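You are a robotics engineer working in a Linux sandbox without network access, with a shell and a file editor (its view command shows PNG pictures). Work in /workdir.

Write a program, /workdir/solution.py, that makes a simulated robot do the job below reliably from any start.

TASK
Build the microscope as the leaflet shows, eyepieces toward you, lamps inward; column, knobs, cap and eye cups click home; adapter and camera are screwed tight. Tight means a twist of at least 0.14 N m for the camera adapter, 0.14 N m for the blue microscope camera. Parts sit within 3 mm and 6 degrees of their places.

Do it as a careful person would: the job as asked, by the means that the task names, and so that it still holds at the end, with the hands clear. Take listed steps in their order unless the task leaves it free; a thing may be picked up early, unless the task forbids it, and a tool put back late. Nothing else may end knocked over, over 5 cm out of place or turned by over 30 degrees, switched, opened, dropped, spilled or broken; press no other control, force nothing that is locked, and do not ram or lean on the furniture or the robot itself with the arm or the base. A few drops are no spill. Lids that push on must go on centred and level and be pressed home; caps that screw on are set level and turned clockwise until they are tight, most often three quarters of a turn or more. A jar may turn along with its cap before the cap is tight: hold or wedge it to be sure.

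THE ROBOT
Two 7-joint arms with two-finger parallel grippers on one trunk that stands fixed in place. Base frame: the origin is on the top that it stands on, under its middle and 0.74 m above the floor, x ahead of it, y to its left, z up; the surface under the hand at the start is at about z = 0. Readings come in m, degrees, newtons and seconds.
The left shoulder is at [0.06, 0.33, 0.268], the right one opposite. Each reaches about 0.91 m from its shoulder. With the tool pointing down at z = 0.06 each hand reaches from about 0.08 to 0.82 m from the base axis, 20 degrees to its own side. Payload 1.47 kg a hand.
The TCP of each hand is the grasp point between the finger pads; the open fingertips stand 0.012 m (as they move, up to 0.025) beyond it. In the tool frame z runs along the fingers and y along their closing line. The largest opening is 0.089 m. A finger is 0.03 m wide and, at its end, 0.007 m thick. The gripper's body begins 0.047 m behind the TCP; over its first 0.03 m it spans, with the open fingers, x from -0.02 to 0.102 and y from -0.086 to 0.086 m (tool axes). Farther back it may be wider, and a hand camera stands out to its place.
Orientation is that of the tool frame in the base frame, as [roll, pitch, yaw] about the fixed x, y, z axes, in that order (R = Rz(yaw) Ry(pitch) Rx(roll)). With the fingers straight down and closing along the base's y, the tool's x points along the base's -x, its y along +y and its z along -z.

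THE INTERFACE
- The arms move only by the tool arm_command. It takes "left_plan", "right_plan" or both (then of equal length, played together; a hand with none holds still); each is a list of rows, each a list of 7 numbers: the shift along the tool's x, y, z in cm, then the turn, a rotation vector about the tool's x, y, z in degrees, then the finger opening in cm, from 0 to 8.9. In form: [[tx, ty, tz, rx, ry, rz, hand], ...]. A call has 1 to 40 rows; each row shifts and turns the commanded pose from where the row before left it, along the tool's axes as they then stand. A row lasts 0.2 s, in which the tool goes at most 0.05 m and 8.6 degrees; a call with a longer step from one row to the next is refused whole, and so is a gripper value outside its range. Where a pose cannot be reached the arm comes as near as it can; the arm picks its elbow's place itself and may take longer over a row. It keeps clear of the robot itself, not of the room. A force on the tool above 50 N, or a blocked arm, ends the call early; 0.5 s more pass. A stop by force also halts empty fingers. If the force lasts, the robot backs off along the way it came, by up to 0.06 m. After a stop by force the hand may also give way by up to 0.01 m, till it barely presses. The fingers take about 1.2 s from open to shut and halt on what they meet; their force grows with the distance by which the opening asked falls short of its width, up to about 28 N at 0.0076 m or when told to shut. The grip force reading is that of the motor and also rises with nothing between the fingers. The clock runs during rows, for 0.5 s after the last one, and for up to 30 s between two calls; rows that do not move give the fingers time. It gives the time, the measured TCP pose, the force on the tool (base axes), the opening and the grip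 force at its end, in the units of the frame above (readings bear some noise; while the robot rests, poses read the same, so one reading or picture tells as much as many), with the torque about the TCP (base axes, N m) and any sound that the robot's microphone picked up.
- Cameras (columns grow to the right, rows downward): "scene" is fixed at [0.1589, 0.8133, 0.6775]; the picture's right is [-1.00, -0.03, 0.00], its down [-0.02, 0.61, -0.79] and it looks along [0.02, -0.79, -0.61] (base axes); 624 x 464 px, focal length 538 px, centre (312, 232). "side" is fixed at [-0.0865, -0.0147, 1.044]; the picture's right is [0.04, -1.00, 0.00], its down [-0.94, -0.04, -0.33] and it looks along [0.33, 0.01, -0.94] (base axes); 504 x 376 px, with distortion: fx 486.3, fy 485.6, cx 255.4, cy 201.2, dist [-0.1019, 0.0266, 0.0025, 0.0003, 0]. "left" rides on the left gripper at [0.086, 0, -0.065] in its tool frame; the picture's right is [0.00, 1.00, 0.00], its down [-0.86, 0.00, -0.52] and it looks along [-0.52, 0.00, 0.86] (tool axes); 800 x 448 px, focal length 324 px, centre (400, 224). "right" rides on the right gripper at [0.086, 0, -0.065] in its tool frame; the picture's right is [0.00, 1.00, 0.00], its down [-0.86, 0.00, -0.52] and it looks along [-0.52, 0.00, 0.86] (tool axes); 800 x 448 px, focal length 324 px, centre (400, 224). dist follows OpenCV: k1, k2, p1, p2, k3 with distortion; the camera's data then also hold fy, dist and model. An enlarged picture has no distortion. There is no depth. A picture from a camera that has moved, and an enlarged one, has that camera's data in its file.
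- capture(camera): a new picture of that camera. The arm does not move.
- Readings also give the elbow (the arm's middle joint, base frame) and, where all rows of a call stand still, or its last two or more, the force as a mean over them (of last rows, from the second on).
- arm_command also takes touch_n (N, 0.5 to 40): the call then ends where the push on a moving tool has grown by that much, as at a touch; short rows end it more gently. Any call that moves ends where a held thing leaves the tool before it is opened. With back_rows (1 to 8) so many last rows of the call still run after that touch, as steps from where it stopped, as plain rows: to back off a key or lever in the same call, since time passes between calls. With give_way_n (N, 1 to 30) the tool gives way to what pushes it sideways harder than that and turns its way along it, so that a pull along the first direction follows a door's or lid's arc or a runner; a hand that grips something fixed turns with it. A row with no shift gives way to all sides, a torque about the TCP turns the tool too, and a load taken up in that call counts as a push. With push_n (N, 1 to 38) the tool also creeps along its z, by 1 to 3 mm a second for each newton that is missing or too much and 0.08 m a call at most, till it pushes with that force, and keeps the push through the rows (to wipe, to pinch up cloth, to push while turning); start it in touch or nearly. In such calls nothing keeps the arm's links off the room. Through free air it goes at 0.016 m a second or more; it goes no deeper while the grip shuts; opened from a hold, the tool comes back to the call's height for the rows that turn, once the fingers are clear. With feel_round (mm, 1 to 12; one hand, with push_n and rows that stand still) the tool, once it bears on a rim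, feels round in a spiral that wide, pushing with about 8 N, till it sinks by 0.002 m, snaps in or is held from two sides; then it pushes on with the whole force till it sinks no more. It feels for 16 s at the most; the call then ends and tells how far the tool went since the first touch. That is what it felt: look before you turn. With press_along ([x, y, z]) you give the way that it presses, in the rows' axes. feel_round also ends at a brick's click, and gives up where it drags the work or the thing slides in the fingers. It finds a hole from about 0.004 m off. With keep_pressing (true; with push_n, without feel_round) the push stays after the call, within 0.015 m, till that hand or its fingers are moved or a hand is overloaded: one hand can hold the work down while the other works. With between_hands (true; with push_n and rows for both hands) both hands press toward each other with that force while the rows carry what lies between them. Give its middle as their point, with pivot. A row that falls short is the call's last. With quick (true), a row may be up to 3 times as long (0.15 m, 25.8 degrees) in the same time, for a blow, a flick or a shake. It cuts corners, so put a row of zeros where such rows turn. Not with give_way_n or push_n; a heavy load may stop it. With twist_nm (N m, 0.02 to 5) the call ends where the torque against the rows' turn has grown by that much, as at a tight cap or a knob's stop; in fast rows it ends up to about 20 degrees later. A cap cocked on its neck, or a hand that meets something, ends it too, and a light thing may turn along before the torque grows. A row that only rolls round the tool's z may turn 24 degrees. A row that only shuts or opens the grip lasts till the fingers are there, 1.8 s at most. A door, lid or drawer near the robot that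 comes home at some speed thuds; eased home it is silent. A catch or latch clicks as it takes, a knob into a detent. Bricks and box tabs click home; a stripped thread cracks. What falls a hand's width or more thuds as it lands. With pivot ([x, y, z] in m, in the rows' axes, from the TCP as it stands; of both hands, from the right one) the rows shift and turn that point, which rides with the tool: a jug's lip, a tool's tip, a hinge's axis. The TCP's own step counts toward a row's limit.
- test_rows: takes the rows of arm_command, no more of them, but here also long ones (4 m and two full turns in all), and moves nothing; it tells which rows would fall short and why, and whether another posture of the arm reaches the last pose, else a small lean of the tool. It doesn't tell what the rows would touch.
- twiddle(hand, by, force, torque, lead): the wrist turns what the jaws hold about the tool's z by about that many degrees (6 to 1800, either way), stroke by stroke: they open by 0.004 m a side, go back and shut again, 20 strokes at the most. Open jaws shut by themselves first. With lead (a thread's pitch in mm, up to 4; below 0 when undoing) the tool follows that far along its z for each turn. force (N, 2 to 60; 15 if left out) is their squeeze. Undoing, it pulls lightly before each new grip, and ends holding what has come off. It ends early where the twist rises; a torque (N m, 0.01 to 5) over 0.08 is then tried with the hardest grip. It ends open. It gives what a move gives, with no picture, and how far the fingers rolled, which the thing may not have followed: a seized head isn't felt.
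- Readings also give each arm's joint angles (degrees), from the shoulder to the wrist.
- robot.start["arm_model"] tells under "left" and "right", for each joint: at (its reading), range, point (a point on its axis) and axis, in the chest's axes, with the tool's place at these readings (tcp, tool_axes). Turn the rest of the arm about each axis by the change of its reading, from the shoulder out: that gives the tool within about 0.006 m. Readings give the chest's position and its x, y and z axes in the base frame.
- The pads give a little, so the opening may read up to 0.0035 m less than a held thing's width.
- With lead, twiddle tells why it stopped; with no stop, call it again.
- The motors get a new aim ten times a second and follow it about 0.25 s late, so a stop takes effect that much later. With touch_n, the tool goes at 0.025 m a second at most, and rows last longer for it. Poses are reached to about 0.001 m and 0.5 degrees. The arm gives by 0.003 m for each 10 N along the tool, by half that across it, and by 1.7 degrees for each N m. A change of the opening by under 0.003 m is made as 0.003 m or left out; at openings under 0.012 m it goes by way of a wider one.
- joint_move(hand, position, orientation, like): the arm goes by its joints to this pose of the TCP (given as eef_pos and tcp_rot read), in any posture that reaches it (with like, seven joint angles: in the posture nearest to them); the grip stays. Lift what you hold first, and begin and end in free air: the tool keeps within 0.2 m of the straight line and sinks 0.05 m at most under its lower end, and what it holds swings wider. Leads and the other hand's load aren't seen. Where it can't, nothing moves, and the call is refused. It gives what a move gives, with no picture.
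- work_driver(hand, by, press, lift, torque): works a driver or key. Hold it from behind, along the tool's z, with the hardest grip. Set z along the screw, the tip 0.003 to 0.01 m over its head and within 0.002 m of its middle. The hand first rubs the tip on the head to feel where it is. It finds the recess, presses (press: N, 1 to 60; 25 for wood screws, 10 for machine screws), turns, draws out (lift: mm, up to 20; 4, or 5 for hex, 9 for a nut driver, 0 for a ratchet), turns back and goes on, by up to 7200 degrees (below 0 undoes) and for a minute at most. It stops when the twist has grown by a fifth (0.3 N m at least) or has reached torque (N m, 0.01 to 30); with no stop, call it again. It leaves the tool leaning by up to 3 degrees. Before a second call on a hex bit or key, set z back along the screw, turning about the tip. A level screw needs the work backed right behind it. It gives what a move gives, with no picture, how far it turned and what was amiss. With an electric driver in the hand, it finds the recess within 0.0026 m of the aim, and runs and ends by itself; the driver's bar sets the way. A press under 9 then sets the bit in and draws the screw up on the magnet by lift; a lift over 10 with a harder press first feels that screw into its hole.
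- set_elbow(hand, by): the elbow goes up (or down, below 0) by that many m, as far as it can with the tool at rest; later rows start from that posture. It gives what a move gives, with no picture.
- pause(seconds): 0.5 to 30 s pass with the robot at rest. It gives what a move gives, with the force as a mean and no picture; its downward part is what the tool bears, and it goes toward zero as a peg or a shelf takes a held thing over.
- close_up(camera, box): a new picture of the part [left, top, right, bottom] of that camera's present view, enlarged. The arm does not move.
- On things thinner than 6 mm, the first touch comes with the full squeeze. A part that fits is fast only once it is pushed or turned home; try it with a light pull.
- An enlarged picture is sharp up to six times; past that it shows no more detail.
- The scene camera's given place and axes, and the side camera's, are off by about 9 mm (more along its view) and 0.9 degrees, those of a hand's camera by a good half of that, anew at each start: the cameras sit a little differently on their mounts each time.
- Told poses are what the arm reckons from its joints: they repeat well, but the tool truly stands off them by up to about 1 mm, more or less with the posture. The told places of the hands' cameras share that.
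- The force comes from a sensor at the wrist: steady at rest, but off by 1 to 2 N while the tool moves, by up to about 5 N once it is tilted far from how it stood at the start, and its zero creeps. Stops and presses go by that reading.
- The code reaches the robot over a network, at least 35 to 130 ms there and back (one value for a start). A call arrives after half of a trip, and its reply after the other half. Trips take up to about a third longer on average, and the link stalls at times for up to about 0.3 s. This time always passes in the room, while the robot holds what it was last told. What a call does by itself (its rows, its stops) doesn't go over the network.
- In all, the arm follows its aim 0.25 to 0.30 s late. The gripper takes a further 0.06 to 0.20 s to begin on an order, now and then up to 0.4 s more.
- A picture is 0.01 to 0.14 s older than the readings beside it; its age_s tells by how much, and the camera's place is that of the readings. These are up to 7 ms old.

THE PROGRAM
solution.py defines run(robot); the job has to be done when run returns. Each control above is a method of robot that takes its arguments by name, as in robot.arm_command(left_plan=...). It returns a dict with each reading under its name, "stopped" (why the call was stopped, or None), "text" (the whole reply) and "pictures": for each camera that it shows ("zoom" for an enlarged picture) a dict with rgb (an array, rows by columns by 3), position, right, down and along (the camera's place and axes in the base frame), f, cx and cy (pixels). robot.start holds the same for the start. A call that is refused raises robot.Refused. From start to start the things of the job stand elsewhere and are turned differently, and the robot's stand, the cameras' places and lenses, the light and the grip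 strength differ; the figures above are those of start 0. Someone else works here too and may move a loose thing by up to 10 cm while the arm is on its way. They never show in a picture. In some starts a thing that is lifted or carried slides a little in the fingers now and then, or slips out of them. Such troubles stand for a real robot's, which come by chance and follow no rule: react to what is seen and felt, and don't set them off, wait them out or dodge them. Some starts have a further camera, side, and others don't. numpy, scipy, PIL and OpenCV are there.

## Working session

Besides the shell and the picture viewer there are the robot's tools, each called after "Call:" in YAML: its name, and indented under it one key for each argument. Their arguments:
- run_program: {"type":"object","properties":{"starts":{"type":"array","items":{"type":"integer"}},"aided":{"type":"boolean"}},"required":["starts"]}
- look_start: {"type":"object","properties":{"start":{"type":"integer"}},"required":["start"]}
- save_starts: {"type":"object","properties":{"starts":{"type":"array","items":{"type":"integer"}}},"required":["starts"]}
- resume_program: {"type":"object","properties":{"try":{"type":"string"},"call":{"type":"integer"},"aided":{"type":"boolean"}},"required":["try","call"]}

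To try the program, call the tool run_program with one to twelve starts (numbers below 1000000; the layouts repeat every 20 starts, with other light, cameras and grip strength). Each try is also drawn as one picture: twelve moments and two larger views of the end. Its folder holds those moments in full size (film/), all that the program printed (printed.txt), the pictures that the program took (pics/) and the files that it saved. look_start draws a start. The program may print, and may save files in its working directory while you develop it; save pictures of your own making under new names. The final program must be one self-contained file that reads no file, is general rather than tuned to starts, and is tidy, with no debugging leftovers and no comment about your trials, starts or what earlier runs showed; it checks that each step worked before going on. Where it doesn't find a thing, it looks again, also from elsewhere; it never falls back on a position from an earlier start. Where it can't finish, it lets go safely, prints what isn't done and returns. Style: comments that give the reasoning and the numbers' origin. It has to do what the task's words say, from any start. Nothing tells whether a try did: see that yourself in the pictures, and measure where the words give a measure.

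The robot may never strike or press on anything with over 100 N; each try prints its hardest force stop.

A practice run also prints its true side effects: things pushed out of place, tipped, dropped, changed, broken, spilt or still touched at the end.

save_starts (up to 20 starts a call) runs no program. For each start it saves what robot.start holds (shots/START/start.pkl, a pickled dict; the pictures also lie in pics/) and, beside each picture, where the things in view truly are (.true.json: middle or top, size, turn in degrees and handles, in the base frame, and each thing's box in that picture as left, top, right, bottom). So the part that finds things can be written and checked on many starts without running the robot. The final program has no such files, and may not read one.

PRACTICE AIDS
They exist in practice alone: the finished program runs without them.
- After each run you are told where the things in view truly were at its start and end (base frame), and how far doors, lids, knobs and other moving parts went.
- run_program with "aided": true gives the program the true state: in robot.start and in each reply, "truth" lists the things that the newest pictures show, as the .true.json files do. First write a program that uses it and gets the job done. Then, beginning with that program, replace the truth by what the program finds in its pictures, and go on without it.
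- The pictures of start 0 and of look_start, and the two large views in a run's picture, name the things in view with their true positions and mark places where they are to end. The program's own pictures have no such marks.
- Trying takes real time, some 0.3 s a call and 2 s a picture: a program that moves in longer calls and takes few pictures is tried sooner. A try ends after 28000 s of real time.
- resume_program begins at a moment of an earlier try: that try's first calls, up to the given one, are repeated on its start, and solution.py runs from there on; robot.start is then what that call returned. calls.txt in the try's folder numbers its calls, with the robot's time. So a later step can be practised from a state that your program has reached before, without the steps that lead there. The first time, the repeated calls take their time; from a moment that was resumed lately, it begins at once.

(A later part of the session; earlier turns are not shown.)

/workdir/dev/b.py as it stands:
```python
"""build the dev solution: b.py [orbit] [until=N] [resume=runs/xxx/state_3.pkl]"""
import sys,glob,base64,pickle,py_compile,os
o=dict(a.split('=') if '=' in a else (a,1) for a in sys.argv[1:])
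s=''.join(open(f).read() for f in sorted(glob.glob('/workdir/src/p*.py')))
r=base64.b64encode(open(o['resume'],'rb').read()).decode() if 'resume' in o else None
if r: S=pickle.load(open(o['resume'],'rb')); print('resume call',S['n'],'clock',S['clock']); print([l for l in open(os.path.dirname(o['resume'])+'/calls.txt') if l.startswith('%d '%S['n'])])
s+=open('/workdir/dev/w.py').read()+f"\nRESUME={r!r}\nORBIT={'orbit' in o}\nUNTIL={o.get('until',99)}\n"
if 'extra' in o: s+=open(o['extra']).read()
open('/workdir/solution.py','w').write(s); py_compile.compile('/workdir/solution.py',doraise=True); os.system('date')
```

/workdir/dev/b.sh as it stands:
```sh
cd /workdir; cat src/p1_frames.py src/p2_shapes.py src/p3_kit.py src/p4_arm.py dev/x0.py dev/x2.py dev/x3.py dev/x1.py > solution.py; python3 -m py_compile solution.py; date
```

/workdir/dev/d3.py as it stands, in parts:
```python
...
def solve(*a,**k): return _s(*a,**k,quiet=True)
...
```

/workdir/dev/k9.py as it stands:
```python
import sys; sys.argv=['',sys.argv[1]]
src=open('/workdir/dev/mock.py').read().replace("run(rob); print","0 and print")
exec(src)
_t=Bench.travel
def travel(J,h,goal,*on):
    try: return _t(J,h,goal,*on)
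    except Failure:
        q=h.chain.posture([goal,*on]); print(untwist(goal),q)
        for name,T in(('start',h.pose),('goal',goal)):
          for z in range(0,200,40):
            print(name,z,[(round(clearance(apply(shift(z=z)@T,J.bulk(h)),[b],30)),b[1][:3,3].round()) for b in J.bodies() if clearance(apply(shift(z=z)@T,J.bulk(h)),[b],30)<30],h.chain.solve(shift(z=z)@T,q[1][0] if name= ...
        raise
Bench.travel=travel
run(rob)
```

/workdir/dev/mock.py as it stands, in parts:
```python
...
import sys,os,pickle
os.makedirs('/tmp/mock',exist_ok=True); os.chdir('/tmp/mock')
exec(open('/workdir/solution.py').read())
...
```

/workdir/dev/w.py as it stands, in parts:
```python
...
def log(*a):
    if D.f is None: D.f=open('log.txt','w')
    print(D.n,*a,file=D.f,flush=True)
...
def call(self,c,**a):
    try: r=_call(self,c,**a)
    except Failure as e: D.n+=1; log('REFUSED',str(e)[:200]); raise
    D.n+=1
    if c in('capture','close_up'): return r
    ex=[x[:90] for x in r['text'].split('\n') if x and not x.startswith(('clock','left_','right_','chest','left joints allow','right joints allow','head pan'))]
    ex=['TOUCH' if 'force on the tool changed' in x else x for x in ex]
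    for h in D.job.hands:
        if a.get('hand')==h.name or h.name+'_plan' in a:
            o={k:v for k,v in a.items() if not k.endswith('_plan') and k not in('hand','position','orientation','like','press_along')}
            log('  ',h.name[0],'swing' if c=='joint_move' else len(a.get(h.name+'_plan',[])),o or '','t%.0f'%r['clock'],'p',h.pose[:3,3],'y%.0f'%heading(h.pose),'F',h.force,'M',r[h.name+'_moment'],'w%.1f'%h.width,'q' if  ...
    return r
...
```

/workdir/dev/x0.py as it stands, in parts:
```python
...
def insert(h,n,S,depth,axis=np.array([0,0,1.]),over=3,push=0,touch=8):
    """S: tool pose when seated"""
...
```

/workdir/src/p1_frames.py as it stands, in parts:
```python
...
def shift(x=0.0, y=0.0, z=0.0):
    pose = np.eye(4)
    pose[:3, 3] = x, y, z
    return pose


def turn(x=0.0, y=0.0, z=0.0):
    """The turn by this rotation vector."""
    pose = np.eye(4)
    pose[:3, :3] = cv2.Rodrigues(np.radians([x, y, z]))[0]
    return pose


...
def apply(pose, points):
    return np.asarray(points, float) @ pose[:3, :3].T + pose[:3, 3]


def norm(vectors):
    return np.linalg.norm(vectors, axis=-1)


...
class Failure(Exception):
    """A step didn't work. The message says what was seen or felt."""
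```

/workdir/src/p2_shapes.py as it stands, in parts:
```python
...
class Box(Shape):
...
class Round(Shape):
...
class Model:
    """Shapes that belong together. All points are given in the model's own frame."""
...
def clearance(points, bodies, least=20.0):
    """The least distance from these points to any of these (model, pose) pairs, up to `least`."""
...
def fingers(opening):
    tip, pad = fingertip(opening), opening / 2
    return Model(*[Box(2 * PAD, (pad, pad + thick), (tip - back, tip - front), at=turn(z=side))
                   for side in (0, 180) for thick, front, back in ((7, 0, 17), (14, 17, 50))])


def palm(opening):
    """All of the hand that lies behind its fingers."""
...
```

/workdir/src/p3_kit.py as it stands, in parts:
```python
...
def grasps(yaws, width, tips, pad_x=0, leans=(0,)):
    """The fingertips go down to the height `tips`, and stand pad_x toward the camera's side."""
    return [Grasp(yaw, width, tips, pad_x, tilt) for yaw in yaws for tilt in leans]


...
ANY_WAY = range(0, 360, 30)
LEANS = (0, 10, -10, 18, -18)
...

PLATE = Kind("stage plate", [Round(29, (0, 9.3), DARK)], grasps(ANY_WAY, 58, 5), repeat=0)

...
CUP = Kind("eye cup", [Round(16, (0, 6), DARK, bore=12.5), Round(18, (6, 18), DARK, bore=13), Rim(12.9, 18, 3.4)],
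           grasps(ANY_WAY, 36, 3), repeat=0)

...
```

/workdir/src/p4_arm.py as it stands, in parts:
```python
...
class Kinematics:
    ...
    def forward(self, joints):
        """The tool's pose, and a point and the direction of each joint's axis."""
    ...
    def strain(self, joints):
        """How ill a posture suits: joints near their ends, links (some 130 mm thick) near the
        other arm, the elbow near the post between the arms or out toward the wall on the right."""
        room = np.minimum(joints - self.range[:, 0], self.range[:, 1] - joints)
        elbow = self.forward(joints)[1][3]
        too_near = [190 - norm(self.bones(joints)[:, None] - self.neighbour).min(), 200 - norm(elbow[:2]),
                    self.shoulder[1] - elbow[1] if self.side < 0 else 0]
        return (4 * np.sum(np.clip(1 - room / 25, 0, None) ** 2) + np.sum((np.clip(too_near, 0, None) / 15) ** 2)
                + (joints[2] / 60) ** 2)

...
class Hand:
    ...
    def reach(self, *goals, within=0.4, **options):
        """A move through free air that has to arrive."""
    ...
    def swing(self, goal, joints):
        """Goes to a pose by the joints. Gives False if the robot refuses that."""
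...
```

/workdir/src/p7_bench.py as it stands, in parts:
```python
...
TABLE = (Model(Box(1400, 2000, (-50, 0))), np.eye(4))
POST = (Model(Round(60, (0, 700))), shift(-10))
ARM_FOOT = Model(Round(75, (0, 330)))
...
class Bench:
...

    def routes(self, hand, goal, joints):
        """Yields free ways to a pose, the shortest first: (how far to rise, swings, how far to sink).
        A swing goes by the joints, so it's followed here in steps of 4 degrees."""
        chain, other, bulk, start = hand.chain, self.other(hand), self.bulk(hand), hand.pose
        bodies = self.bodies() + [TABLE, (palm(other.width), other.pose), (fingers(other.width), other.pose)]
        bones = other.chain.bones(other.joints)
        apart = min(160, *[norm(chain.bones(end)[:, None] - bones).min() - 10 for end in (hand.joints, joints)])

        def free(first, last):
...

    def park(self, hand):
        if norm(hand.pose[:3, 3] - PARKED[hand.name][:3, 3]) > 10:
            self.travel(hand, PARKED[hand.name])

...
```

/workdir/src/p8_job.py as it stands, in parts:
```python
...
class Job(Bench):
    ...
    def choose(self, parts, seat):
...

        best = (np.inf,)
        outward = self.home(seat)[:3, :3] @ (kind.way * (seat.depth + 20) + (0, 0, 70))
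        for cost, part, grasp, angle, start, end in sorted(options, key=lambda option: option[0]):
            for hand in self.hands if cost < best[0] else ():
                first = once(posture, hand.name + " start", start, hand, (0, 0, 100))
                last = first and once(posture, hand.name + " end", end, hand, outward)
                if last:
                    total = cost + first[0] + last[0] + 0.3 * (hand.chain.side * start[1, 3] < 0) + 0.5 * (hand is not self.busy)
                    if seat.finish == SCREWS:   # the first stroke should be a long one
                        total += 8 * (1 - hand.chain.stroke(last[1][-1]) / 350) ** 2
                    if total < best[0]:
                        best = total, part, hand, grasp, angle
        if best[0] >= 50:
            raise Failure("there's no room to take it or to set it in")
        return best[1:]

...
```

View /workdir/pics/a.png

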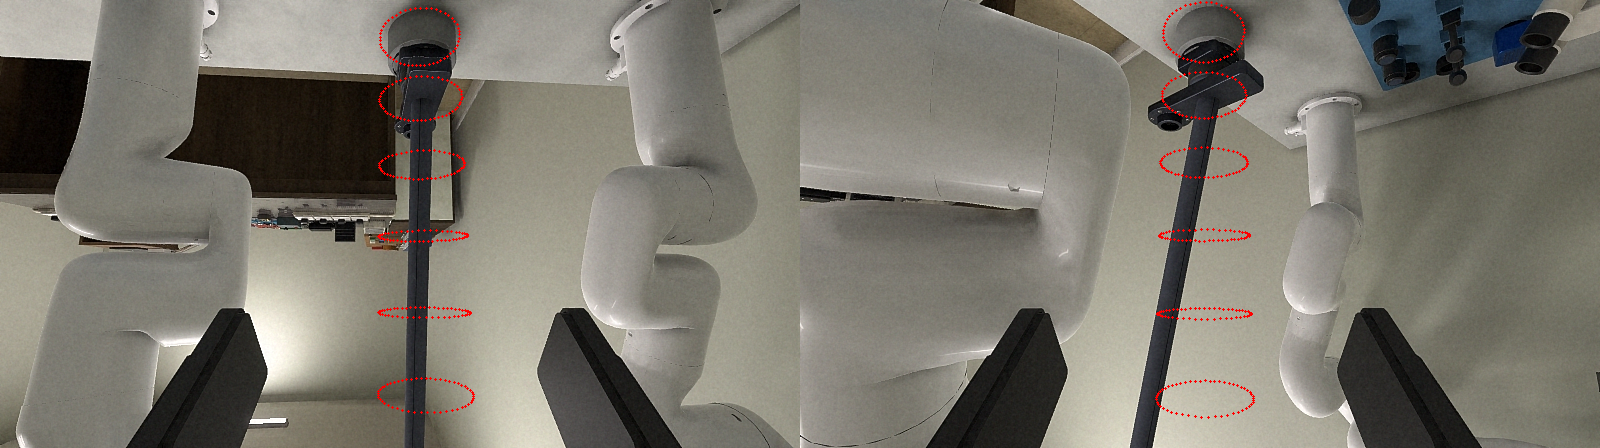

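```bash
cd /workdir; python3 - <<'E'
s=open('src/p7_bench.py').read()
s=s.replace("POST = (Model(Round(60, (0, 700))), shift(-10))","POST = (Model(Box((-110, 90), 110, (-100, 20)), Round(25, (0, 700), at=turn(y=-12))), shift(-10, 0, 100))")
open('src/p7_bench.py','w').write(s)
E
python3 dev/b.py; for s in 0 3; do (python3 dev/mock.py $s; grep -v "^[0-9]* *[lr] [0-9s]" /tmp/mock/log.txt | grep -v " out " | cut -c1-200 | awk '/=====/{printf "%s %s: ",$4,$5; next}{print}'); done
```

```text
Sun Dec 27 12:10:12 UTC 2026
FAILED left eye cup Failure('no free way for the left hand')
857.0000000000014 310
stage plate: 23 CHOSE right lean 0 w 58 yaw 30 turn 330 0.9s
right clip: 38 CHOSE right lean 18 w 13 yaw 150 turn 0 7.1s
left clip: 52 CHOSE right lean 18 w 13 yaw -60 turn 0 6.0s
column real: 65 CHOSE left lean 0 w 30 yaw 0 turn 0 0.3s
spacer real: 79 CHOSE left lean 32 w 34 yaw -90 turn 0 0.4s
focus arm: 94 CHOSE left lean 0 w 54 yaw 180 turn 0 0.2s
left knob: 109 CHOSE left lean 0 w 34 yaw -90 turn 0 0.3s
right knob: 124 CHOSE left lean 0 w 34 yaw 90 turn 0 0.2s
column cap: 169 CHOSE left lean 0 w 28 yaw 97 turn 0 0.3s
left lamp: 185 CHOSE left lean 0 w 20 yaw 90 turn 0 0.3s
right lamp: 199 CHOSE left lean 0 w 20 yaw 90 turn 0 0.2s
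objective real: 213 CHOSE left lean 0 w 58 yaw 30 turn 0 1.8s
head real: 227 CHOSE left lean 0 w 56 yaw 0 turn 0 0.2s
camera adapter: 240 CHOSE left lean 0 w 30 yaw 90 turn 0 1.9s
camera real: 260 CHOSE left lean 0 w 42 yaw 0 turn 0 0.7s
left eyepiece: 279 CHOSE left lean 0 w 30 yaw 180 turn 0 2.5s
right eyepiece: 294 CHOSE left lean 0 w 30 yaw -90 turn 0 1.1s
left eye: 309 CHOSE left lean 0 w 36 yaw 180 turn 0 2.0s
310 Traceback (most recent call last):
  File "<string>", line 1464, in run
  File "<string>", line 1367, in do
  File "<string>", line 1206, in take
  File "<string>", line 993, in travel
Failure: no free way for the left hand

FAILED right eye cup Failure('no free way for the left hand')
884.9000000000012 321
stage plate: 23 CHOSE right lean 0 w 58 yaw 0 turn 0 1.1s
right clip: 38 CHOSE right lean 18 w 13 yaw 150 turn 0 8.2s
left clip: 52 CHOSE right lean 18 w 13 yaw -60 turn 0 7.5s
column real: 65 CHOSE left lean 0 w 30 yaw 0 turn 0 0.5s
spacer real: 79 CHOSE left lean 32 w 34 yaw -103 turn 180 0.4s
focus arm: 94 CHOSE left lean 0 w 54 yaw 180 turn 0 0.2s
left knob: 109 CHOSE left lean 0 w 34 yaw -90 turn 0 0.2s
right knob: 124 CHOSE left lean 0 w 34 yaw 90 turn 0 0.1s
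column cap: 169 CHOSE left lean 0 w 28 yaw 79 turn 180 0.4s
left lamp: 185 CHOSE left lean 0 w 20 yaw 90 turn 0 0.2s
right lamp: 199 CHOSE left lean 0 w 20 yaw 90 turn 0 0.2s
objective real: 213 CHOSE left lean 0 w 58 yaw 30 turn 0 1.4s
head real: 226 CHOSE left lean 0 w 56 yaw 0 turn 0 0.1s
camera adapter: 239 CHOSE left lean 0 w 30 yaw 90 turn 0 2.0s
camera real: 259 CHOSE left lean 0 w 42 yaw 17 turn 0 0.5s
left eyepiece: 278 CHOSE left lean 0 w 30 yaw 0 turn 0 2.5s
right eyepiece: 292 CHOSE left lean 0 w 30 yaw 30 turn 0 1.2s
left eye: 305 CHOSE left lean 0 w 36 yaw 0 turn 0 2.0s
right eye: 320 CHOSE left lean 0 w 36 yaw 0 turn 0 1.4s
321 Traceback (most recent call last):
  File "<string>", line 1464, in run
  File "<string>", line 1367, in do
  File "<string>", line 1206, in take
  File "<string>", line 993, in travel
Failure: no free way for the left hand
```

```bash
cd /workdir; cat >> dev/k9.py <<'E'
E
sed -i 's/^        raise$/        o=J.other(h); b=o.chain.bones(o.joints); print("bones",[round(norm(h.chain.bones(a)[:,None]-b).min()) for a in np.linspace(h.joints,q[1][0],8)],[round(clearance(apply(h.chain.forward(a)[0],J.bulk(h)),[(palm(o.width),o.pose),(fingers(o.width),o.pose)],99)) for a in np.linspace(h.joints,q[1][0],8)],[h.chain.forward(a)[0][:3,3].round() for a in np.linspace(h.joints,q[1][0],8)]); raise/' dev/k9.py; python3 dev/k9.py 0 | tail -20 & python3 dev/k9.py 3 > /tmp/b.txt; wait; tail -20 /tmp/b.txt
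```

```text
[ 266.  -288.    99.6    0.   180.     0. ] (np.float64(0.1111111111111111), [array([  57.9,   44.9,   20. ,   75.7,  -15.8,   62.1, -100. ]), array([ 57.5,  50.9,  20. ,  77.7, -19. ,  54.7, -98.3])])
start 0 [] [ 98.5 -40.6   0.  146.  -34.9  82.2  15.8]
start 40 [] [ 99.4 -40.6   0.  139.8 -34.5  87.8  13. ]
start 80 [] [100.3 -39.8   0.  133.1 -34.4  93.1  10.3]
start 120 [] [101.1 -38.2   0.  125.8 -34.7  98.3   7.8]
start 160 [] [101.9 -35.8   0.  117.9 -35.2 103.3   5.2]
goal 0 [(29, array([  60., -330.,    0.]))] [  57.9   44.9   20.    75.7  -15.8   62.1 -100. ]
goal 40 [(29, array([  60., -330.,    0.]))] [  58.3   42.4   20.    73.   -14.5   67.  -100.9]
goal 80 [(29, array([  60., -330.,    0.]))] [  58.9   40.8   20.    69.   -13.5   72.4 -101.6]
goal 120 [(29, array([  60., -330.,    0.]))] [  59.7   40.1   20.    63.4  -13.    78.5 -102.2]
goal 160 [(29, array([  60., -330.,    0.]))] [  60.9   40.9   20.    55.4  -13.    85.6 -102.7]
bones [389, 333, 274, 218, 173, 152, 164, 210] [99, 99, 99, 99, 99, 99, 99, 99] [array([155.,  59., 294.]), array([152.,   7., 303.]), array([152., -50., 297.]), array([ 159., -109.,  277.]), array([ 173., -165.,  245.]), array([ 195., -215.,  202.]), array([ 226., -257.,  153.]), array([ 266., -288.,  100.])]
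FAILED left eye cup Failure('no free way for the left hand')
[ 199.  -293.    99.6  180.     0.     0. ] (np.float64(9.941581390916683), [array([ 49.9,  47.6,  40. ,  79.6, -31.8,  64.2,  94.6]), array([ 49.4,  54.6,  40. ,  81. , -38.1,  58.2,  97.7])])
start 0 [] [142.9 -58.7 -20.  146.6 -44.6 113.  126.2]
start 40 [] [148.4 -57.8 -20.  139.2 -44.7 120.1 126.3]
start 80 [] [154.  -56.2 -20.  131.3 -45.2 126.9 126.4]
start 120 [] [159.4 -53.9 -20.  123.  -46.2 133.4 126.2]
start 160 [] [164.6 -50.9 -20.  114.1 -47.8 139.6 125.3]
goal 0 [(9, array([  60., -330.,    0.]))] [ 49.9  47.6  40.   79.6 -31.8  64.2  94.6]
goal 40 [(9, array([  60., -330.,    0.]))] [ 50.6  44.5  40.   77.2 -29.   68.5  92.9]
goal 80 [(9, array([  60., -330.,    0.]))] [ 51.4  42.2  40.   73.6 -26.8  73.4  91.5]
goal 120 [(9, array([  60., -330.,    0.]))] [ 52.7  40.9  40.   68.5 -25.4  79.   90.3]
goal 160 [(13, array([  60., -330.,    0.]))] [ 54.7  40.8  40.   61.6 -24.9  85.4  89.3]
bones [449, 409, 349, 274, 197, 124, 85, 144] [99, 99, 99, 99, 99, 99, 99, 99] [array([143., 121., 311.]), array([130.,  80., 356.]), array([110.,  21., 372.]), array([ 96., -52., 352.]), array([  96., -127.,  299.]), array([ 111., -194.,  228.]), array([ 143., -249.,  157.]), array([ 199., -293.,  100.])]
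FAILED right eye cup Failure('no free way for the left hand')
```

```bash
cd /workdir; python3 - <<'E'
s=open('src/p7_bench.py').read()
a=s.index("    def routes("); b=s.index("    def park(")
s=s[:a]+'''    def routes(self, hand, goal, joints, margin):
        """Yields free ways to a pose, the shortest first: (how far to rise, swings, how far to sink).
        A swing goes by the joints, so it's followed here in steps of 4 degrees."""
        chain, other, bulk, start = hand.chain, self.other(hand), self.bulk(hand), hand.pose
        bodies = self.bodies() + [TABLE, (palm(other.width), other.pose), (fingers(other.width), other.pose)]
        bones = other.chain.bones(other.joints)
        apart = min(140 + margin, *[norm(chain.bones(end)[:, None] - bones).min() - 10 for end in (hand.joints, joints)])

        def free(first, last):
            ends = [chain.forward(angles)[0][:3, 3] for angles in (first, last)]
            for share in np.linspace(0, 1, int(np.abs(last - first).max() / 4) + 3):
                angles = first + share * (last - first)
                pose = chain.forward(angles)[0]
                # The robot refuses a swing that strays 200 mm from the straight line or sinks 50 mm.
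                if (norm(pose[:3, 3] - ends[0] - share * (ends[1] - ends[0])) > 160
                        or pose[2, 3] < min(ends[0][2], ends[1][2]) - 35
                        or norm(chain.bones(angles)[:, None] - bones).min() < apart
                        or clearance(apply(pose, bulk), bodies, margin) < margin):
                    return False
            return True

        def stops_over(pose, seed):
            stops = {rise: chain.solve(shift(z=rise) @ pose, seed) for rise in range(0, 360, 40)}
            return {rise: angles for rise, angles in stops.items() if angles is not None and free(angles, angles)}

        def effort(route):
            rise, bow, sink = route
            return rise + sink + 40 * (rise > 0) + 40 * (sink > 0) + (80 + sum(bow) if bow else 0)

        firsts, lasts = stops_over(start, hand.joints), stops_over(goal, joints)
        bows = (None, (0, 0), (0, 80), (100, 40), (0, 160))   # a stop halfway, so far ahead and up
        for rise, bow, sink in sorted(itertools.product(firsts, bows, lasts), key=effort):
            swings = [(shift(z=sink) @ goal, lasts[sink])]
            if bow:
                halfway = (firsts[rise] + lasts[sink]) / 2
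                pose = chain.forward(halfway)[0]
                pose[:3, 3] = (start[:3, 3] + goal[:3, 3]) / 2 + (bow[0], 0, 0)
                pose[2, 3] = max(start[2, 3] + rise, goal[2, 3] + sink) + bow[1]
                swings.insert(0, (pose, chain.solve(pose, halfway)))
            stops = [firsts[rise]] + [angles for _, angles in swings]
            if stops[1] is not None and all(map(free, stops, stops[1:])):
                yield rise, swings, sink

    def travel(self, hand, goal, *onward):
        """Takes the hand to a pose, in a posture from which it can go on through the onward ones."""
        posture = hand.chain.posture([goal, *onward])
        if posture is None:
            raise Failure(f"the {hand.name} hand can't reach there")
        # The robot may refuse a route that looks free here. Then a longer one is tried, or a narrower.
        for margin, passed in ((22, 0), (22, 2), (22, 5), (8, 0), (8, 3)):
            for rise, swings, sink in itertools.islice(self.routes(hand, goal, posture[1][0], margin), passed, passed + 1):
                if rise:
                    hand.reach(shift(z=rise) @ hand.pose, within=8)
                if all(hand.swing(*swing) for swing in swings):
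                    if sink:
                        hand.reach(goal, within=8)
                    return
        raise Failure(f"no free way for the {hand.name} hand")

'''+s[b:]
open('src/p7_bench.py','w').write(s)
s=open('src/p8_job.py').read()
s=s.replace("total = cost + first[0] + last[0] + 0.3 * (hand.chain.side * start[1, 3] < 0) + 0.5 * (hand is not self.busy)","across = max(0, -hand.chain.side * start[1, 3]) / 150\n                    total = cost + first[0] + last[0] + across ** 2 + 0.5 * (hand is not self.busy)")
open('src/p8_job.py','w').write(s)
s=open('src/p3_kit.py').read()
s=s.replace("grasps(ANY_WAY, 36, 3), repeat=0","grasps(ANY_WAY, 36, 3, leans=LEANS), repeat=0").replace("grasps(ANY_WAY, 58, 5), repeat=0","grasps(ANY_WAY, 58, 4.5), repeat=0")
open('src/p3_kit.py','w').write(s)
s=open('dev/mock.py').read().replace("os.makedirs('/tmp/mock',exist_ok=True); os.chdir('/tmp/mock')","os.makedirs('/tmp/mock'+sys.argv[1],exist_ok=True); os.chdir('/tmp/mock'+sys.argv[1])")
open('dev/mock.py','w').write(s)
E
cat > dev/mk.sh <<'E'
for s in "$@"; do (python3 /workdir/dev/mock.py $s > /tmp/mk$s.txt 2>&1; grep -v "^[0-9]* *[lr] [0-9s]" /tmp/mock$s/log.txt | grep -v " out " | cut -c1-200 | awk '/=====/{printf "| %s %s: ",$4,$5; next}/CHOSE/{printf "%s L%s y%s %s ",$3,$5,$9,$12;next}{print}' >> /tmp/mk$s.txt) & done; wait; for s in "$@"; do cat /tmp/mk$s.txt; echo; done
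E
python3 dev/b.py; bash dev/mk.sh 0 3
```

```text
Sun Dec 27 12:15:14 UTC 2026
done ['snap', 'snap', 'snap', 'snap']
959.1000000000016 345
| stage plate: right L0 y30 0.9s | right clip: left L18 y30 8.1s | left clip: left L18 y-0 3.4s | column real: left L0 y0 0.1s | spacer real: left L32 y-90 0.3s | focus arm: left L0 y180 0.1s | left knob: left L0 y-90 0.2s | right knob: left L0 y90 0.1s | column cap: left L0 y97 0.2s | left lamp: right L0 y90 0.2s | right lamp: right L0 y90 0.1s | objective real: right L0 y30 0.5s | head real: right L0 y0 0.1s | camera adapter: right L0 y180 1.8s | camera real: right L0 y90 0.6s | left eyepiece: left L0 y180 2.5s | right eyepiece: left L0 y-90 1.2s | left eye: right L10 y-0 6.3s | right eye: right L18 y-30 5.0s 
done ['snap', 'snap', 'snap', 'snap']
944.5000000000016 341
| stage plate: right L0 y0 1.0s | right clip: left L18 y30 6.9s | left clip: left L18 y-0 3.6s | column real: left L0 y0 0.1s | spacer real: left L32 y-103 0.3s | focus arm: left L0 y180 0.2s | left knob: left L0 y-90 0.1s | right knob: left L0 y90 0.1s | column cap: left L0 y79 0.5s | left lamp: right L0 y90 0.2s | right lamp: right L0 y90 0.1s | objective real: right L0 y30 0.3s | head real: right L0 y0 0.1s | camera adapter: right L0 y180 1.2s | camera real: right L0 y107 0.6s | left eyepiece: left L0 y0 2.3s | right eyepiece: left L0 y30 1.0s | left eye: right L10 y-0 8.3s | right eye: right L18 y-0 4.1s 
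```

Call:
run_program:
  starts: [0,1,2,3]

```text
start 0: the program ran to its end; ended at 109 s after 48 calls; force stops 0; side effects: none; picture: runs/018_start0/film.png
truly, at the start (base frame, m): stage plate middle [0.199, 0.269, 0.009], turned -99.0 degrees; stage clip middle [0.203, 0.335, 0.019], turned -90.0 degrees; stage clip middle [0.203, 0.39, 0.019], turned -90.0 degrees; spot lamp middle [0.272, -0.158, 0.045], turned -90.0 degrees; spot lamp middle [0.272, -0.224, 0.045], turned -90.0 degrees; height spacer middle [0.272, 0.239, 0.025], turned -91.0 degrees; focus arm middle [0.34, 0.314, 0.026], turned -90.0 degrees; objective lens middle [0.381, -0.056, 0.03], turned -87.0 degrees; microscope head middle [0.379, -0.178, 0.056], turned -90.0 degrees; eyepiece middle [0.198, -0.148, 0.03], turned -90.0 degrees; eyepiece middle [0.198, -0.214, 0.03], turned -90.0 degrees; microscope column middle [0.37, 0.402, 0.093], turned -90.0 degrees; focus knob middle [0.19, -0.075, 0.021], turned 0.0 degrees; focus knob middle [0.256, -0.065, 0.021], turned 0.0 degrees; column cap middle [0.348, 0.223, 0.011], turned -83.0 degrees; rubber eye cup middle [0.209, -0.273, 0.013], turned -88.0 degrees
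truly, at the end (base frame, m): stage plate middle [0.199, 0.269, 0.009], turned -99.0 degrees; stage clip middle [0.203, 0.335, 0.019], turned -90.0 degrees; stage clip middle [0.203, 0.39, 0.019], turned -90.0 degrees; spot lamp middle [0.272, -0.158, 0.045], turned -90.0 degrees; spot lamp middle [0.272, -0.224, 0.045], turned -90.0 degrees; height spacer middle [0.272, 0.239, 0.025], turned -91.0 degrees; focus arm middle [0.34, 0.314, 0.026], turned -90.0 degrees; objective lens middle [0.381, -0.056, 0.03], turned -87.0 degrees; microscope head middle [0.379, -0.178, 0.056], turned -90.0 degrees; eyepiece middle [0.198, -0.148, 0.03], turned -90.0 degrees; eyepiece middle [0.198, -0.214, 0.03], turned -90.0 degrees; microscope column middle [0.37, 0.402, 0.093], turned -90.0 degrees; focus knob middle [0.19, -0.075, 0.021], turned 0.0 degrees; focus knob middle [0.256, -0.065, 0.021], turned 0.0 degrees; column cap middle [0.348, 0.223, 0.011], turned -83.0 degrees; rubber eye cup middle [0.209, -0.273, 0.013], turned -88.0 degrees
FAILED stage plate Failure('the right hand fell 224 mm short (None)')

start 1: the program ran to its end; ended at 117 s after 53 calls; force stops 0; side effects: none; picture: runs/018_start1/film.png
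truly, at the start (base frame, m): stage plate middle [0.211, 0.248, 0.009], turned -90.0 degrees; stage clip middle [0.203, 0.335, 0.019], turned -90.0 degrees; stage clip middle [0.203, 0.39, 0.019], turned -90.0 degrees; spot lamp middle [0.272, -0.158, 0.045], turned -90.0 degrees; spot lamp middle [0.272, -0.224, 0.045], turned -90.0 degrees; height spacer middle [0.283, 0.237, 0.025], turned -74.0 degrees; focus arm middle [0.34, 0.314, 0.026], turned -90.0 degrees; objective lens middle [0.381, -0.051, 0.03], turned -90.0 degrees; microscope head middle [0.379, -0.178, 0.056], turned -90.0 degrees; eyepiece middle [0.198, -0.148, 0.03], turned -90.0 degrees; eyepiece middle [0.198, -0.214, 0.03], turned -90.0 degrees; microscope column middle [0.37, 0.402, 0.093], turned -90.0 degrees; focus knob middle [0.19, -0.075, 0.021], turned 0.0 degrees; focus knob middle [0.256, -0.065, 0.021], turned 0.0 degrees; column cap middle [0.364, 0.221, 0.011], turned -92.0 degrees; rubber eye cup middle [0.217, -0.287, 0.013], turned -93.0 degrees
truly, at the end (base frame, m): stage plate middle [0.211, 0.248, 0.009], turned -90.0 degrees; stage clip middle [0.203, 0.335, 0.019], turned -90.0 degrees; stage clip middle [0.203, 0.39, 0.019], turned -90.0 degrees; spot lamp middle [0.272, -0.158, 0.045], turned -90.0 degrees; spot lamp middle [0.272, -0.224, 0.045], turned -90.0 degrees; height spacer middle [0.283, 0.237, 0.025], turned -74.0 degrees; focus arm middle [0.34, 0.314, 0.026], turned -90.0 degrees; objective lens middle [0.381, -0.051, 0.03], turned -90.0 degrees; microscope head middle [0.379, -0.178, 0.056], turned -90.0 degrees; eyepiece middle [0.198, -0.148, 0.03], turned -90.0 degrees; eyepiece middle [0.198, -0.214, 0.03], turned -90.0 degrees; microscope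 column middle [0.37, 0.402, 0.093], turned -90.0 degrees; focus knob middle [0.19, -0.075, 0.021], turned 0.0 degrees; focus knob middle [0.256, -0.065, 0.021], turned 0.0 degrees; column cap middle [0.364, 0.221, 0.011], turned -92.0 degrees; rubber eye cup middle [0.217, -0.287, 0.013], turned -93.0 degrees
FAILED stage plate Failure('the right hand fell 62 mm short (None)')

start 2: the program ran to its end; ended at 156 s after 87 calls; force stops 0; side effects: none; picture: runs/018_start2/film.png
truly, at the start (base frame, m): stage plate middle [0.205, 0.25, 0.009], turned -90.0 degrees; stage clip middle [0.203, 0.335, 0.019], turned -90.0 degrees; stage clip middle [0.203, 0.39, 0.019], turned -90.0 degrees; spot lamp middle [0.272, -0.158, 0.045], turned -90.0 degrees; spot lamp middle [0.272, -0.224, 0.045], turned -90.0 degrees; height spacer middle [0.268, 0.243, 0.025], turned -93.0 degrees; focus arm middle [0.34, 0.314, 0.026], turned -90.0 degrees; objective lens middle [0.387, -0.062, 0.03], turned -93.0 degrees; microscope head middle [0.379, -0.178, 0.056], turned -90.0 degrees; eyepiece middle [0.198, -0.148, 0.03], turned -90.0 degrees; eyepiece middle [0.198, -0.214, 0.03], turned -90.0 degrees; microscope column middle [0.37, 0.402, 0.093], turned -90.0 degrees; focus knob middle [0.19, -0.075, 0.021], turned 0.0 degrees; focus knob middle [0.256, -0.065, 0.021], turned 0.0 degrees; column cap middle [0.351, 0.241, 0.011], turned -76.0 degrees; rubber eye cup middle [0.198, -0.292, 0.013], turned -90.0 degrees
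truly, at the end (base frame, m): stage plate middle [0.205, 0.25, 0.009], turned -90.0 degrees; stage clip middle [0.203, 0.335, 0.019], turned -90.0 degrees; stage clip middle [0.203, 0.39, 0.019], turned -90.0 degrees; spot lamp middle [0.272, -0.158, 0.045], turned -90.0 degrees; spot lamp middle [0.272, -0.224, 0.045], turned -90.0 degrees; height spacer middle [0.268, 0.243, 0.025], turned -93.0 degrees; focus arm middle [0.34, 0.314, 0.026], turned -90.0 degrees; objective lens middle [0.387, -0.062, 0.03], turned -93.0 degrees; microscope head middle [0.379, -0.178, 0.056], turned -90.0 degrees; eyepiece middle [0.198, -0.148, 0.03], turned -90.0 degrees; eyepiece middle [0.198, -0.214, 0.03], turned -90.0 degrees; microscope column middle [0.37, 0.402, 0.093], turned -90.0 degrees; focus knob middle [0.19, -0.075, 0.021], turned 0.0 degrees; focus knob middle [0.256, -0.065, 0.021], turned 0.0 degrees; column cap middle [0.351, 0.241, 0.011], turned -76.0 degrees; rubber eye cup middle [0.198, -0.292, 0.013], turned -90.0 degrees
FAILED stage plate Failure('no free way for the right hand')

start 3: the program ran to its end; ended at 115 s after 53 calls; force stops 0; side effects: none; picture: runs/018_start3/film.png
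truly, at the start (base frame, m): stage plate middle [0.203, 0.263, 0.009], turned -75.0 degrees; stage clip middle [0.203, 0.335, 0.019], turned -90.0 degrees; stage clip middle [0.203, 0.39, 0.019], turned -90.0 degrees; spot lamp middle [0.272, -0.158, 0.045], turned -90.0 degrees; spot lamp middle [0.272, -0.224, 0.045], turned -90.0 degrees; height spacer middle [0.307, 0.234, 0.025], turned -103.0 degrees; focus arm middle [0.34, 0.314, 0.026], turned -90.0 degrees; objective lens middle [0.39, -0.073, 0.03], turned -91.0 degrees; microscope head middle [0.379, -0.178, 0.056], turned -90.0 degrees; eyepiece middle [0.198, -0.148, 0.03], turned -90.0 degrees; eyepiece middle [0.198, -0.214, 0.03], turned -90.0 degrees; microscope column middle [0.37, 0.402, 0.093], turned -90.0 degrees; focus knob middle [0.19, -0.075, 0.021], turned 0.0 degrees; focus knob middle [0.256, -0.065, 0.021], turned 0.0 degrees; column cap middle [0.374, 0.231, 0.011], turned -101.0 degrees; rubber eye cup middle [0.198, -0.292, 0.013], turned -90.0 degrees
truly, at the end (base frame, m): stage plate middle [0.203, 0.263, 0.009], turned -75.0 degrees; stage clip middle [0.203, 0.335, 0.019], turned -90.0 degrees; stage clip middle [0.203, 0.39, 0.019], turned -90.0 degrees; spot lamp middle [0.272, -0.158, 0.045], turned -90.0 degrees; spot lamp middle [0.272, -0.224, 0.045], turned -90.0 degrees; height spacer middle [0.307, 0.234, 0.025], turned -103.0 degrees; focus arm middle [0.34, 0.314, 0.026], turned -90.0 degrees; objective lens middle [0.39, -0.073, 0.03], turned -91.0 degrees; microscope head middle [0.379, -0.178, 0.056], turned -90.0 degrees; eyepiece middle [0.198, -0.148, 0.03], turned -90.0 degrees; eyepiece middle [0.198, -0.214, 0.03], turned -90.0 degrees; microscope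 column middle [0.37, 0.402, 0.093], turned -90.0 degrees; focus knob middle [0.19, -0.075, 0.021], turned 0.0 degrees; focus knob middle [0.256, -0.065, 0.021], turned 0.0 degrees; column cap middle [0.374, 0.231, 0.011], turned -101.0 degrees; rubber eye cup middle [0.198, -0.292, 0.013], turned -90.0 degrees
FAILED stage plate Failure('no free way for the right hand')
```

```bash
cd /workdir; for s in 0 1 2 3; do echo "--- $s"; grep MOUNT runs/018_start$s/log.txt; sed -n '/=====/,$p' runs/018_start$s/log.txt | grep -v "File\|Traceback\|^    " | cut -c1-260 | head -34; done
```

```text
--- 0
30 MOUNT [5.02, -3.88, 5.83, 0.22, -0.37, -0.21] 0.9
43 MOUNT [-0.54, -0.99, 8.36, 0.45, -0.09, 0.08] 0.89
43 ===== 0 stage plate real 152
43 CHOSE right lean 0 w 58 yaw 0 turn 0 0.6s
44    l swing  t104 p [299.9 620.2 349.6] y50 F [ 0.6 -0.2  0. ] M [0.03, 0.09, 0.01] w88.9 q [-49 -20  -1 117   0  83   0] 
45    r 1  t105 p [ 430.5 -359.7  400.3] y0 F [ 0.  -0.1 -0.3] M [0.02, 0.0, 0.0] w72.1   
46 REFUSED joint_move was refused: it found no way there; nothing moved
47    r swing  t108 p [200.8 268.4 380.6] y0 F [ 0.   0.  -0.3] M [-0.01, 0.0, 0.0] w72.1 q [ 71  42  16  32 -12 107  80] 
48    r 12  t109 p [200.5 268.5 324.7] y-0 F [ 0.2  0.  -0.1] M [-0.01, 0.02, 0.0] w72.1   ['right hand out of reach, approached as far as the arm can: row 3 (row 3: the arm would mee']
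<run_path>.Failure: the right hand fell 224 mm short (None)

--- 1
30 MOUNT [0.74, 4.82, 0.28, -0.34, 0.35, -0.47] 0.87
43 MOUNT [3.7, -0.5, -0.96, 0.34, 0.6, 0.14] 0.81
43 ===== 0 stage plate real 156
43 CHOSE right lean 0 w 58 yaw 0 turn 0 0.6s
44    l swing  t100 p [300.3 620.8 349.2] y50 F [0.1 0.  0.1] M [0.0, 0.01, 0.0] w88.8 q [-49 -19  -1 116   0  83   0] 
45    r 1  t102 p [ 430.5 -359.7  400.4] y0 F [0.4 0.1 0.1] M [-0.01, 0.06, 0.0] w71.6   
46 REFUSED joint_move was refused: it found no way there; nothing moved
47 REFUSED joint_move was refused: it found no way there; nothing moved
48    r swing  t105 p [322.5 -55.2 480.9] y-0 F [ 0.  -0.1  0.2] M [0.03, 0.01, -0.01] w71.6 q [ 38 -10  10  85  -4 107  47] 
49    r swing  t108 p [211.2 250.5  99. ] y0 F [ 0.  -0.1  0. ] M [0.03, 0.0, 0.0] w71.6 q [ 59  34  20  94 -13  54  84] 
50 SEE stage plate [50] True met [0.98] moved [-1.1  0.4  0.6  0.   0.  -0. ] at [210.3 249.6   4.8  -0.   -0.    0.2]
51    r 17 {'touch_n': 6} t109 p [211.6 250.3  91.9] y0 F [-0.2  0.   0.3] M [0.02, -0.04, 0.0] w71.6   ['right hand out of reach, approached as far as the arm can: row 3 (row 3: the arm would mee']
52 SEE stage plate [52] True met [0.96] moved [-0.2 -0.2  0.3  0.   0.  -0. ] at [210.  249.4   5.1   0.   -0.    0.2]
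52 SEE stage plate [50, 52] True met [0.97] moved [ 0.  0. -0.  0. -0.  0.] at [210.1 249.5   5.    0.   -0.    0.2]
53    r 34  t117 p [211.2 249.4  91.2] y0 F [ 0.  -0.2  0.2] M [0.04, 0.0, 0.0] w71.6   
<run_path>.Failure: the right hand fell 62 mm short (None)

--- 2
30 MOUNT [-0.2, -3.1, -0.84, -0.02, -0.11, -0.01] 0.8
43 MOUNT [1.97, 5.93, -12.51, 0.71, 0.18, 0.13] 0.86
78 ===== 0 stage plate real 234
78 CHOSE right lean 0 w 58 yaw 0 turn 0 0.6s
79    r 1  t149 p [ 229.3 -270.3  280.2] y-90 F [0.  0.8 0.4] M [-0.05, 0.02, 0.02] w72.2   
80 REFUSED joint_move was refused: it found no way there; nothing moved
81    r swing  t152 p [216.4  -9.5 280.9] y-36 F [0.  0.2 0.2] M [0.0, 0.0, 0.02] w72.2 q [ 34 -23  31 127   0  77  99] 
82 REFUSED joint_move was refused: it found no way there; nothing moved
83    r 5  t154 p [215.9 -10.5 361.2] y-36 F [-0.3  0.3 -0.1] M [-0.02, -0.03, 0.01] w72.2   
84 REFUSED joint_move was refused: it found no way there; nothing moved
85 REFUSED joint_move was refused: it found no way there; nothing moved
86    r 4  t156 p [216.2 -10.8 400.9] y-36 F [-0.2  0.3  0. ] M [-0.02, -0.02, 0.01] w72.2   
87 REFUSED joint_move was refused: it found no way there; nothing moved
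<run_path>.Failure: no free way for the right hand

--- 3
30 MOUNT [0.1, 0.22, 4.41, 0.12, -0.41, 0.02] 0.88
43 MOUNT [0.71, -0.29, 8.6, 0.24, -0.1, 0.29] 0.89
43 ===== 0 stage plate real 158
43 CHOSE right lean 0 w 58 yaw 0 turn 0 0.6s
44    l swing  t106 p [300.7 620.  349.5] y50 F [ 0.1 -0.4 -0.5] M [0.05, 0.0, 0.01] w88.4 q [-49 -20  -1 117   0  83   0] 
45    r 1  t107 p [ 431.2 -360.1  400.4] y0 F [-0.1 -0.1 -0.5] M [0.03, 0.0, 0.0] w71.6   
46    r swing  t110 p [318.5 -48.  400.7] y0 F [-0.2 -0.3 -0.3] M [0.05, -0.03, 0.01] w71.6 q [ 38 -15  11 104  -2  93  48] 
47 REFUSED joint_move was refused: it found no way there; nothing moved
48    r swing  t111 p [262.3 107.9 400.7] y0 F [-0.3  0.1 -0.2] M [0.0, -0.04, 0.01] w71.6 q [45  5 24 83 -7 95 69] 
49 REFUSED joint_move was refused: it found no way there; nothing moved
50    r 5  t114 p [261.6 107.9 480.6] y0 F [-0.6 -0.3 -0.6] M [0.04, -0.08, 0.02] w71.6   
51 REFUSED joint_move was refused: it found no way there; nothing moved
52 REFUSED joint_move was refused: it found no way there; nothing moved
53 REFUSED joint_move was refused: it found no way there; nothing moved
<run_path>.Failure: no free way for the right hand
```

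```bash
cd /workdir; grep -h "meet" runs/018_start1/calls.txt | cut -c1-400 | head -3; grep FIND runs/018_start2/log.txt | sed 's/array//g' | cut -c1-220; python3 - <<'E'
s=open('src/p3_kit.py').read()
s=s.replace("grasps(ANY_WAY, 58, 4.5), repeat=0)","""
             grasps(ANY_WAY, 58, 4.5) + grasps(ANY_WAY, 58, 3.2, 8, (12, 20)) + grasps(ANY_WAY, 58, 3.2, -8, (-12, -20)),
             repeat=0)""").replace("DARK)], \n","DARK)],\n")
open('src/p3_kit.py','w').write(s)
s=open('src/p4_arm.py').read()
s=s.replace("too_near = [190 - norm","too_near = [220 - norm")
open('src/p4_arm.py','w').write(s)
s=open('dev/w.py').read()
s=s.replace("ex=[x[:90] for","ex=[x.replace('hand out of reach, approached as far as the arm can','OOR')[:130] for")
open('dev/w.py','w').write(s)
E
python3 dev/b.py; bash dev/mk.sh 0 3
```

```text
18 FIND base [([259.5,  89.1,  21.6,   0. ,   0. ,   0.1])] [(0.76, 0.85), (0.22, 0.7), (0.21, 0.73)]
43 FIND focus arm [([402. , 315.5,   3.2,   0. ,   0. ,   0.1])] [(0.85, 0.81), (0.56, 0.47), (0.5, 0.41)]
43 FIND microscope head [([ 390. , -177.9,    6.4,   -0. ,    0. ,    0.1])] [(0.59, 0.76), (0.3, 0.61), (0.27, 0.59)]
43 FIND objective lens [([387. , -60.2,  -0.9,   0. ,  -0. ,  -0. ])] [(0.65, 0.79), (0.22, 0.53), (0.24, 0.48)]
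43 FIND stage plate [([204.2, 251.2,   2.7,   0. ,  -0. ,   0. ])] [(0.86, 0.77), (0.32, 0.47), (0.21, 0.43)]
43 FIND column [([368.9, 402.4,   2.6,   0. ,   0. ,  -0.2])] [(0.67, 0.77), (0.16, 0.89), (0.17, 0.8)]
43 FIND microscope camera [([ 334.2, -290.4,    3.6,   -0. ,   -0. ,   -1.8])] [(0.85, 0.77)]
43 FIND height spacer [([267.6, 243.7,   1.7,   0. ,   0. ,  -3.7])] [(0.92, 0.73), (0.37, 0.56), (0.25, 0.77)]
43 FIND column cap [([350.3, 242.4,   1.5,   0. ,   0. ,  13.9])] [(0.89, 0.76), (0.32, 0.88), (0.33, 0.86)]
43 FIND camera adapter [([316.2, -73. ,   2.2,   0. ,  -0. ,   0. ])] [(0.72, 0.77), (0.55, 0.5), (0.49, 0.55)]
43 FIND spot lamp [([ 272. , -215.3,    3.4,    0. ,   -0. ,   91.4]), ([ 271.8, -149.5,    2.2,   -0. ,   -0. ,   90.8])] [(0.6, 0.83), (0.54, 0.79), (0.35, 0.74)]
43 FIND eyepiece [([ 197.4, -215.1,    5. ,   -0. ,   -0. ,    0.1])] [(0.54, 0.49), (0.54, 0.47), (0.3, 0.49)]
43 FIND eye cup [([ 197.5, -294.5,    1. ,   -0. ,    0. ,    0.1]), ([ 268.6, -292.4,    1.3,   -0. ,   -0. ,    0.1])] [(0.75, 0.57), (0.74, 0.55), (0.43, 0.39)]
43 FIND focus knob [([255.3, -61.2,  18.7,   0. ,   0. , -89.6]), ([187.4, -78.8,  16.9,   0. ,  -0. ,  87.5])] [(0.64, 0.66), (0.59, 0.64), (0.55, 0.53)]
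43 FIND stage clip [([213.9, 335.8,   5.2,  -0. ,   0. ,  -0.8]), ([213.9, 390.7,   5.3,   0. ,   0. ,  -0.3])] [(0.84, 0.85), (0.86, 0.82), (0.59, 0.93)]
60 FIND eyepiece [] [(0.55, 0.45), (0.1, 0.76), (0.14, 0.48)]
78 FIND eyepiece [([ 197.9, -149.3,    4.9,   -0. ,   -0. ,    0. ])] [(0.55, 0.47), (0.13, 0.77), (0.13, 0.65)]
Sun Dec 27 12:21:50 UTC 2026
done ['snap', 'snap', 'snap', 'snap']
963.5000000000015 347
| stage plate: right L0 y30 1.6s | right clip: left L18 y30 6.3s | left clip: left L18 y-0 3.5s | column real: left L0 y0 0.1s | spacer real: left L32 y-90 0.3s | focus arm: left L0 y180 0.1s | left knob: left L0 y-90 0.2s | right knob: left L0 y90 0.1s | column cap: left L0 y97 0.2s | left lamp: right L0 y90 0.1s | right lamp: right L0 y90 0.1s | objective real: right L0 y30 0.4s | head real: right L0 y0 0.1s | camera adapter: right L0 y180 1.3s | camera real: right L0 y90 0.4s | left eyepiece: left L0 y180 1.7s | right eyepiece: left L0 y-90 0.8s | left eye: right L10 y-0 7.2s | right eye: right L18 y-30 4.4s 
done ['snap', 'snap', 'snap', 'snap']
949.1000000000015 343
| stage plate: right L0 y0 1.7s | right clip: left L18 y30 8.8s | left clip: left L18 y-0 5.8s | column real: left L0 y0 0.3s | spacer real: left L32 y-103 0.4s | focus arm: left L0 y180 0.1s | left knob: left L0 y-90 0.2s | right knob: left L0 y90 0.1s | column cap: left L0 y79 0.3s | left lamp: right L0 y90 0.2s | right lamp: right L0 y90 0.1s | objective real: right L0 y30 0.3s | head real: right L0 y0 0.1s | camera adapter: right L0 y180 1.1s | camera real: right L0 y107 0.4s | left eyepiece: left L0 y0 1.9s | right eyepiece: left L0 y30 0.9s | left eye: right L10 y-0 9.1s | right eye: right L18 y30 5.2s 
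```

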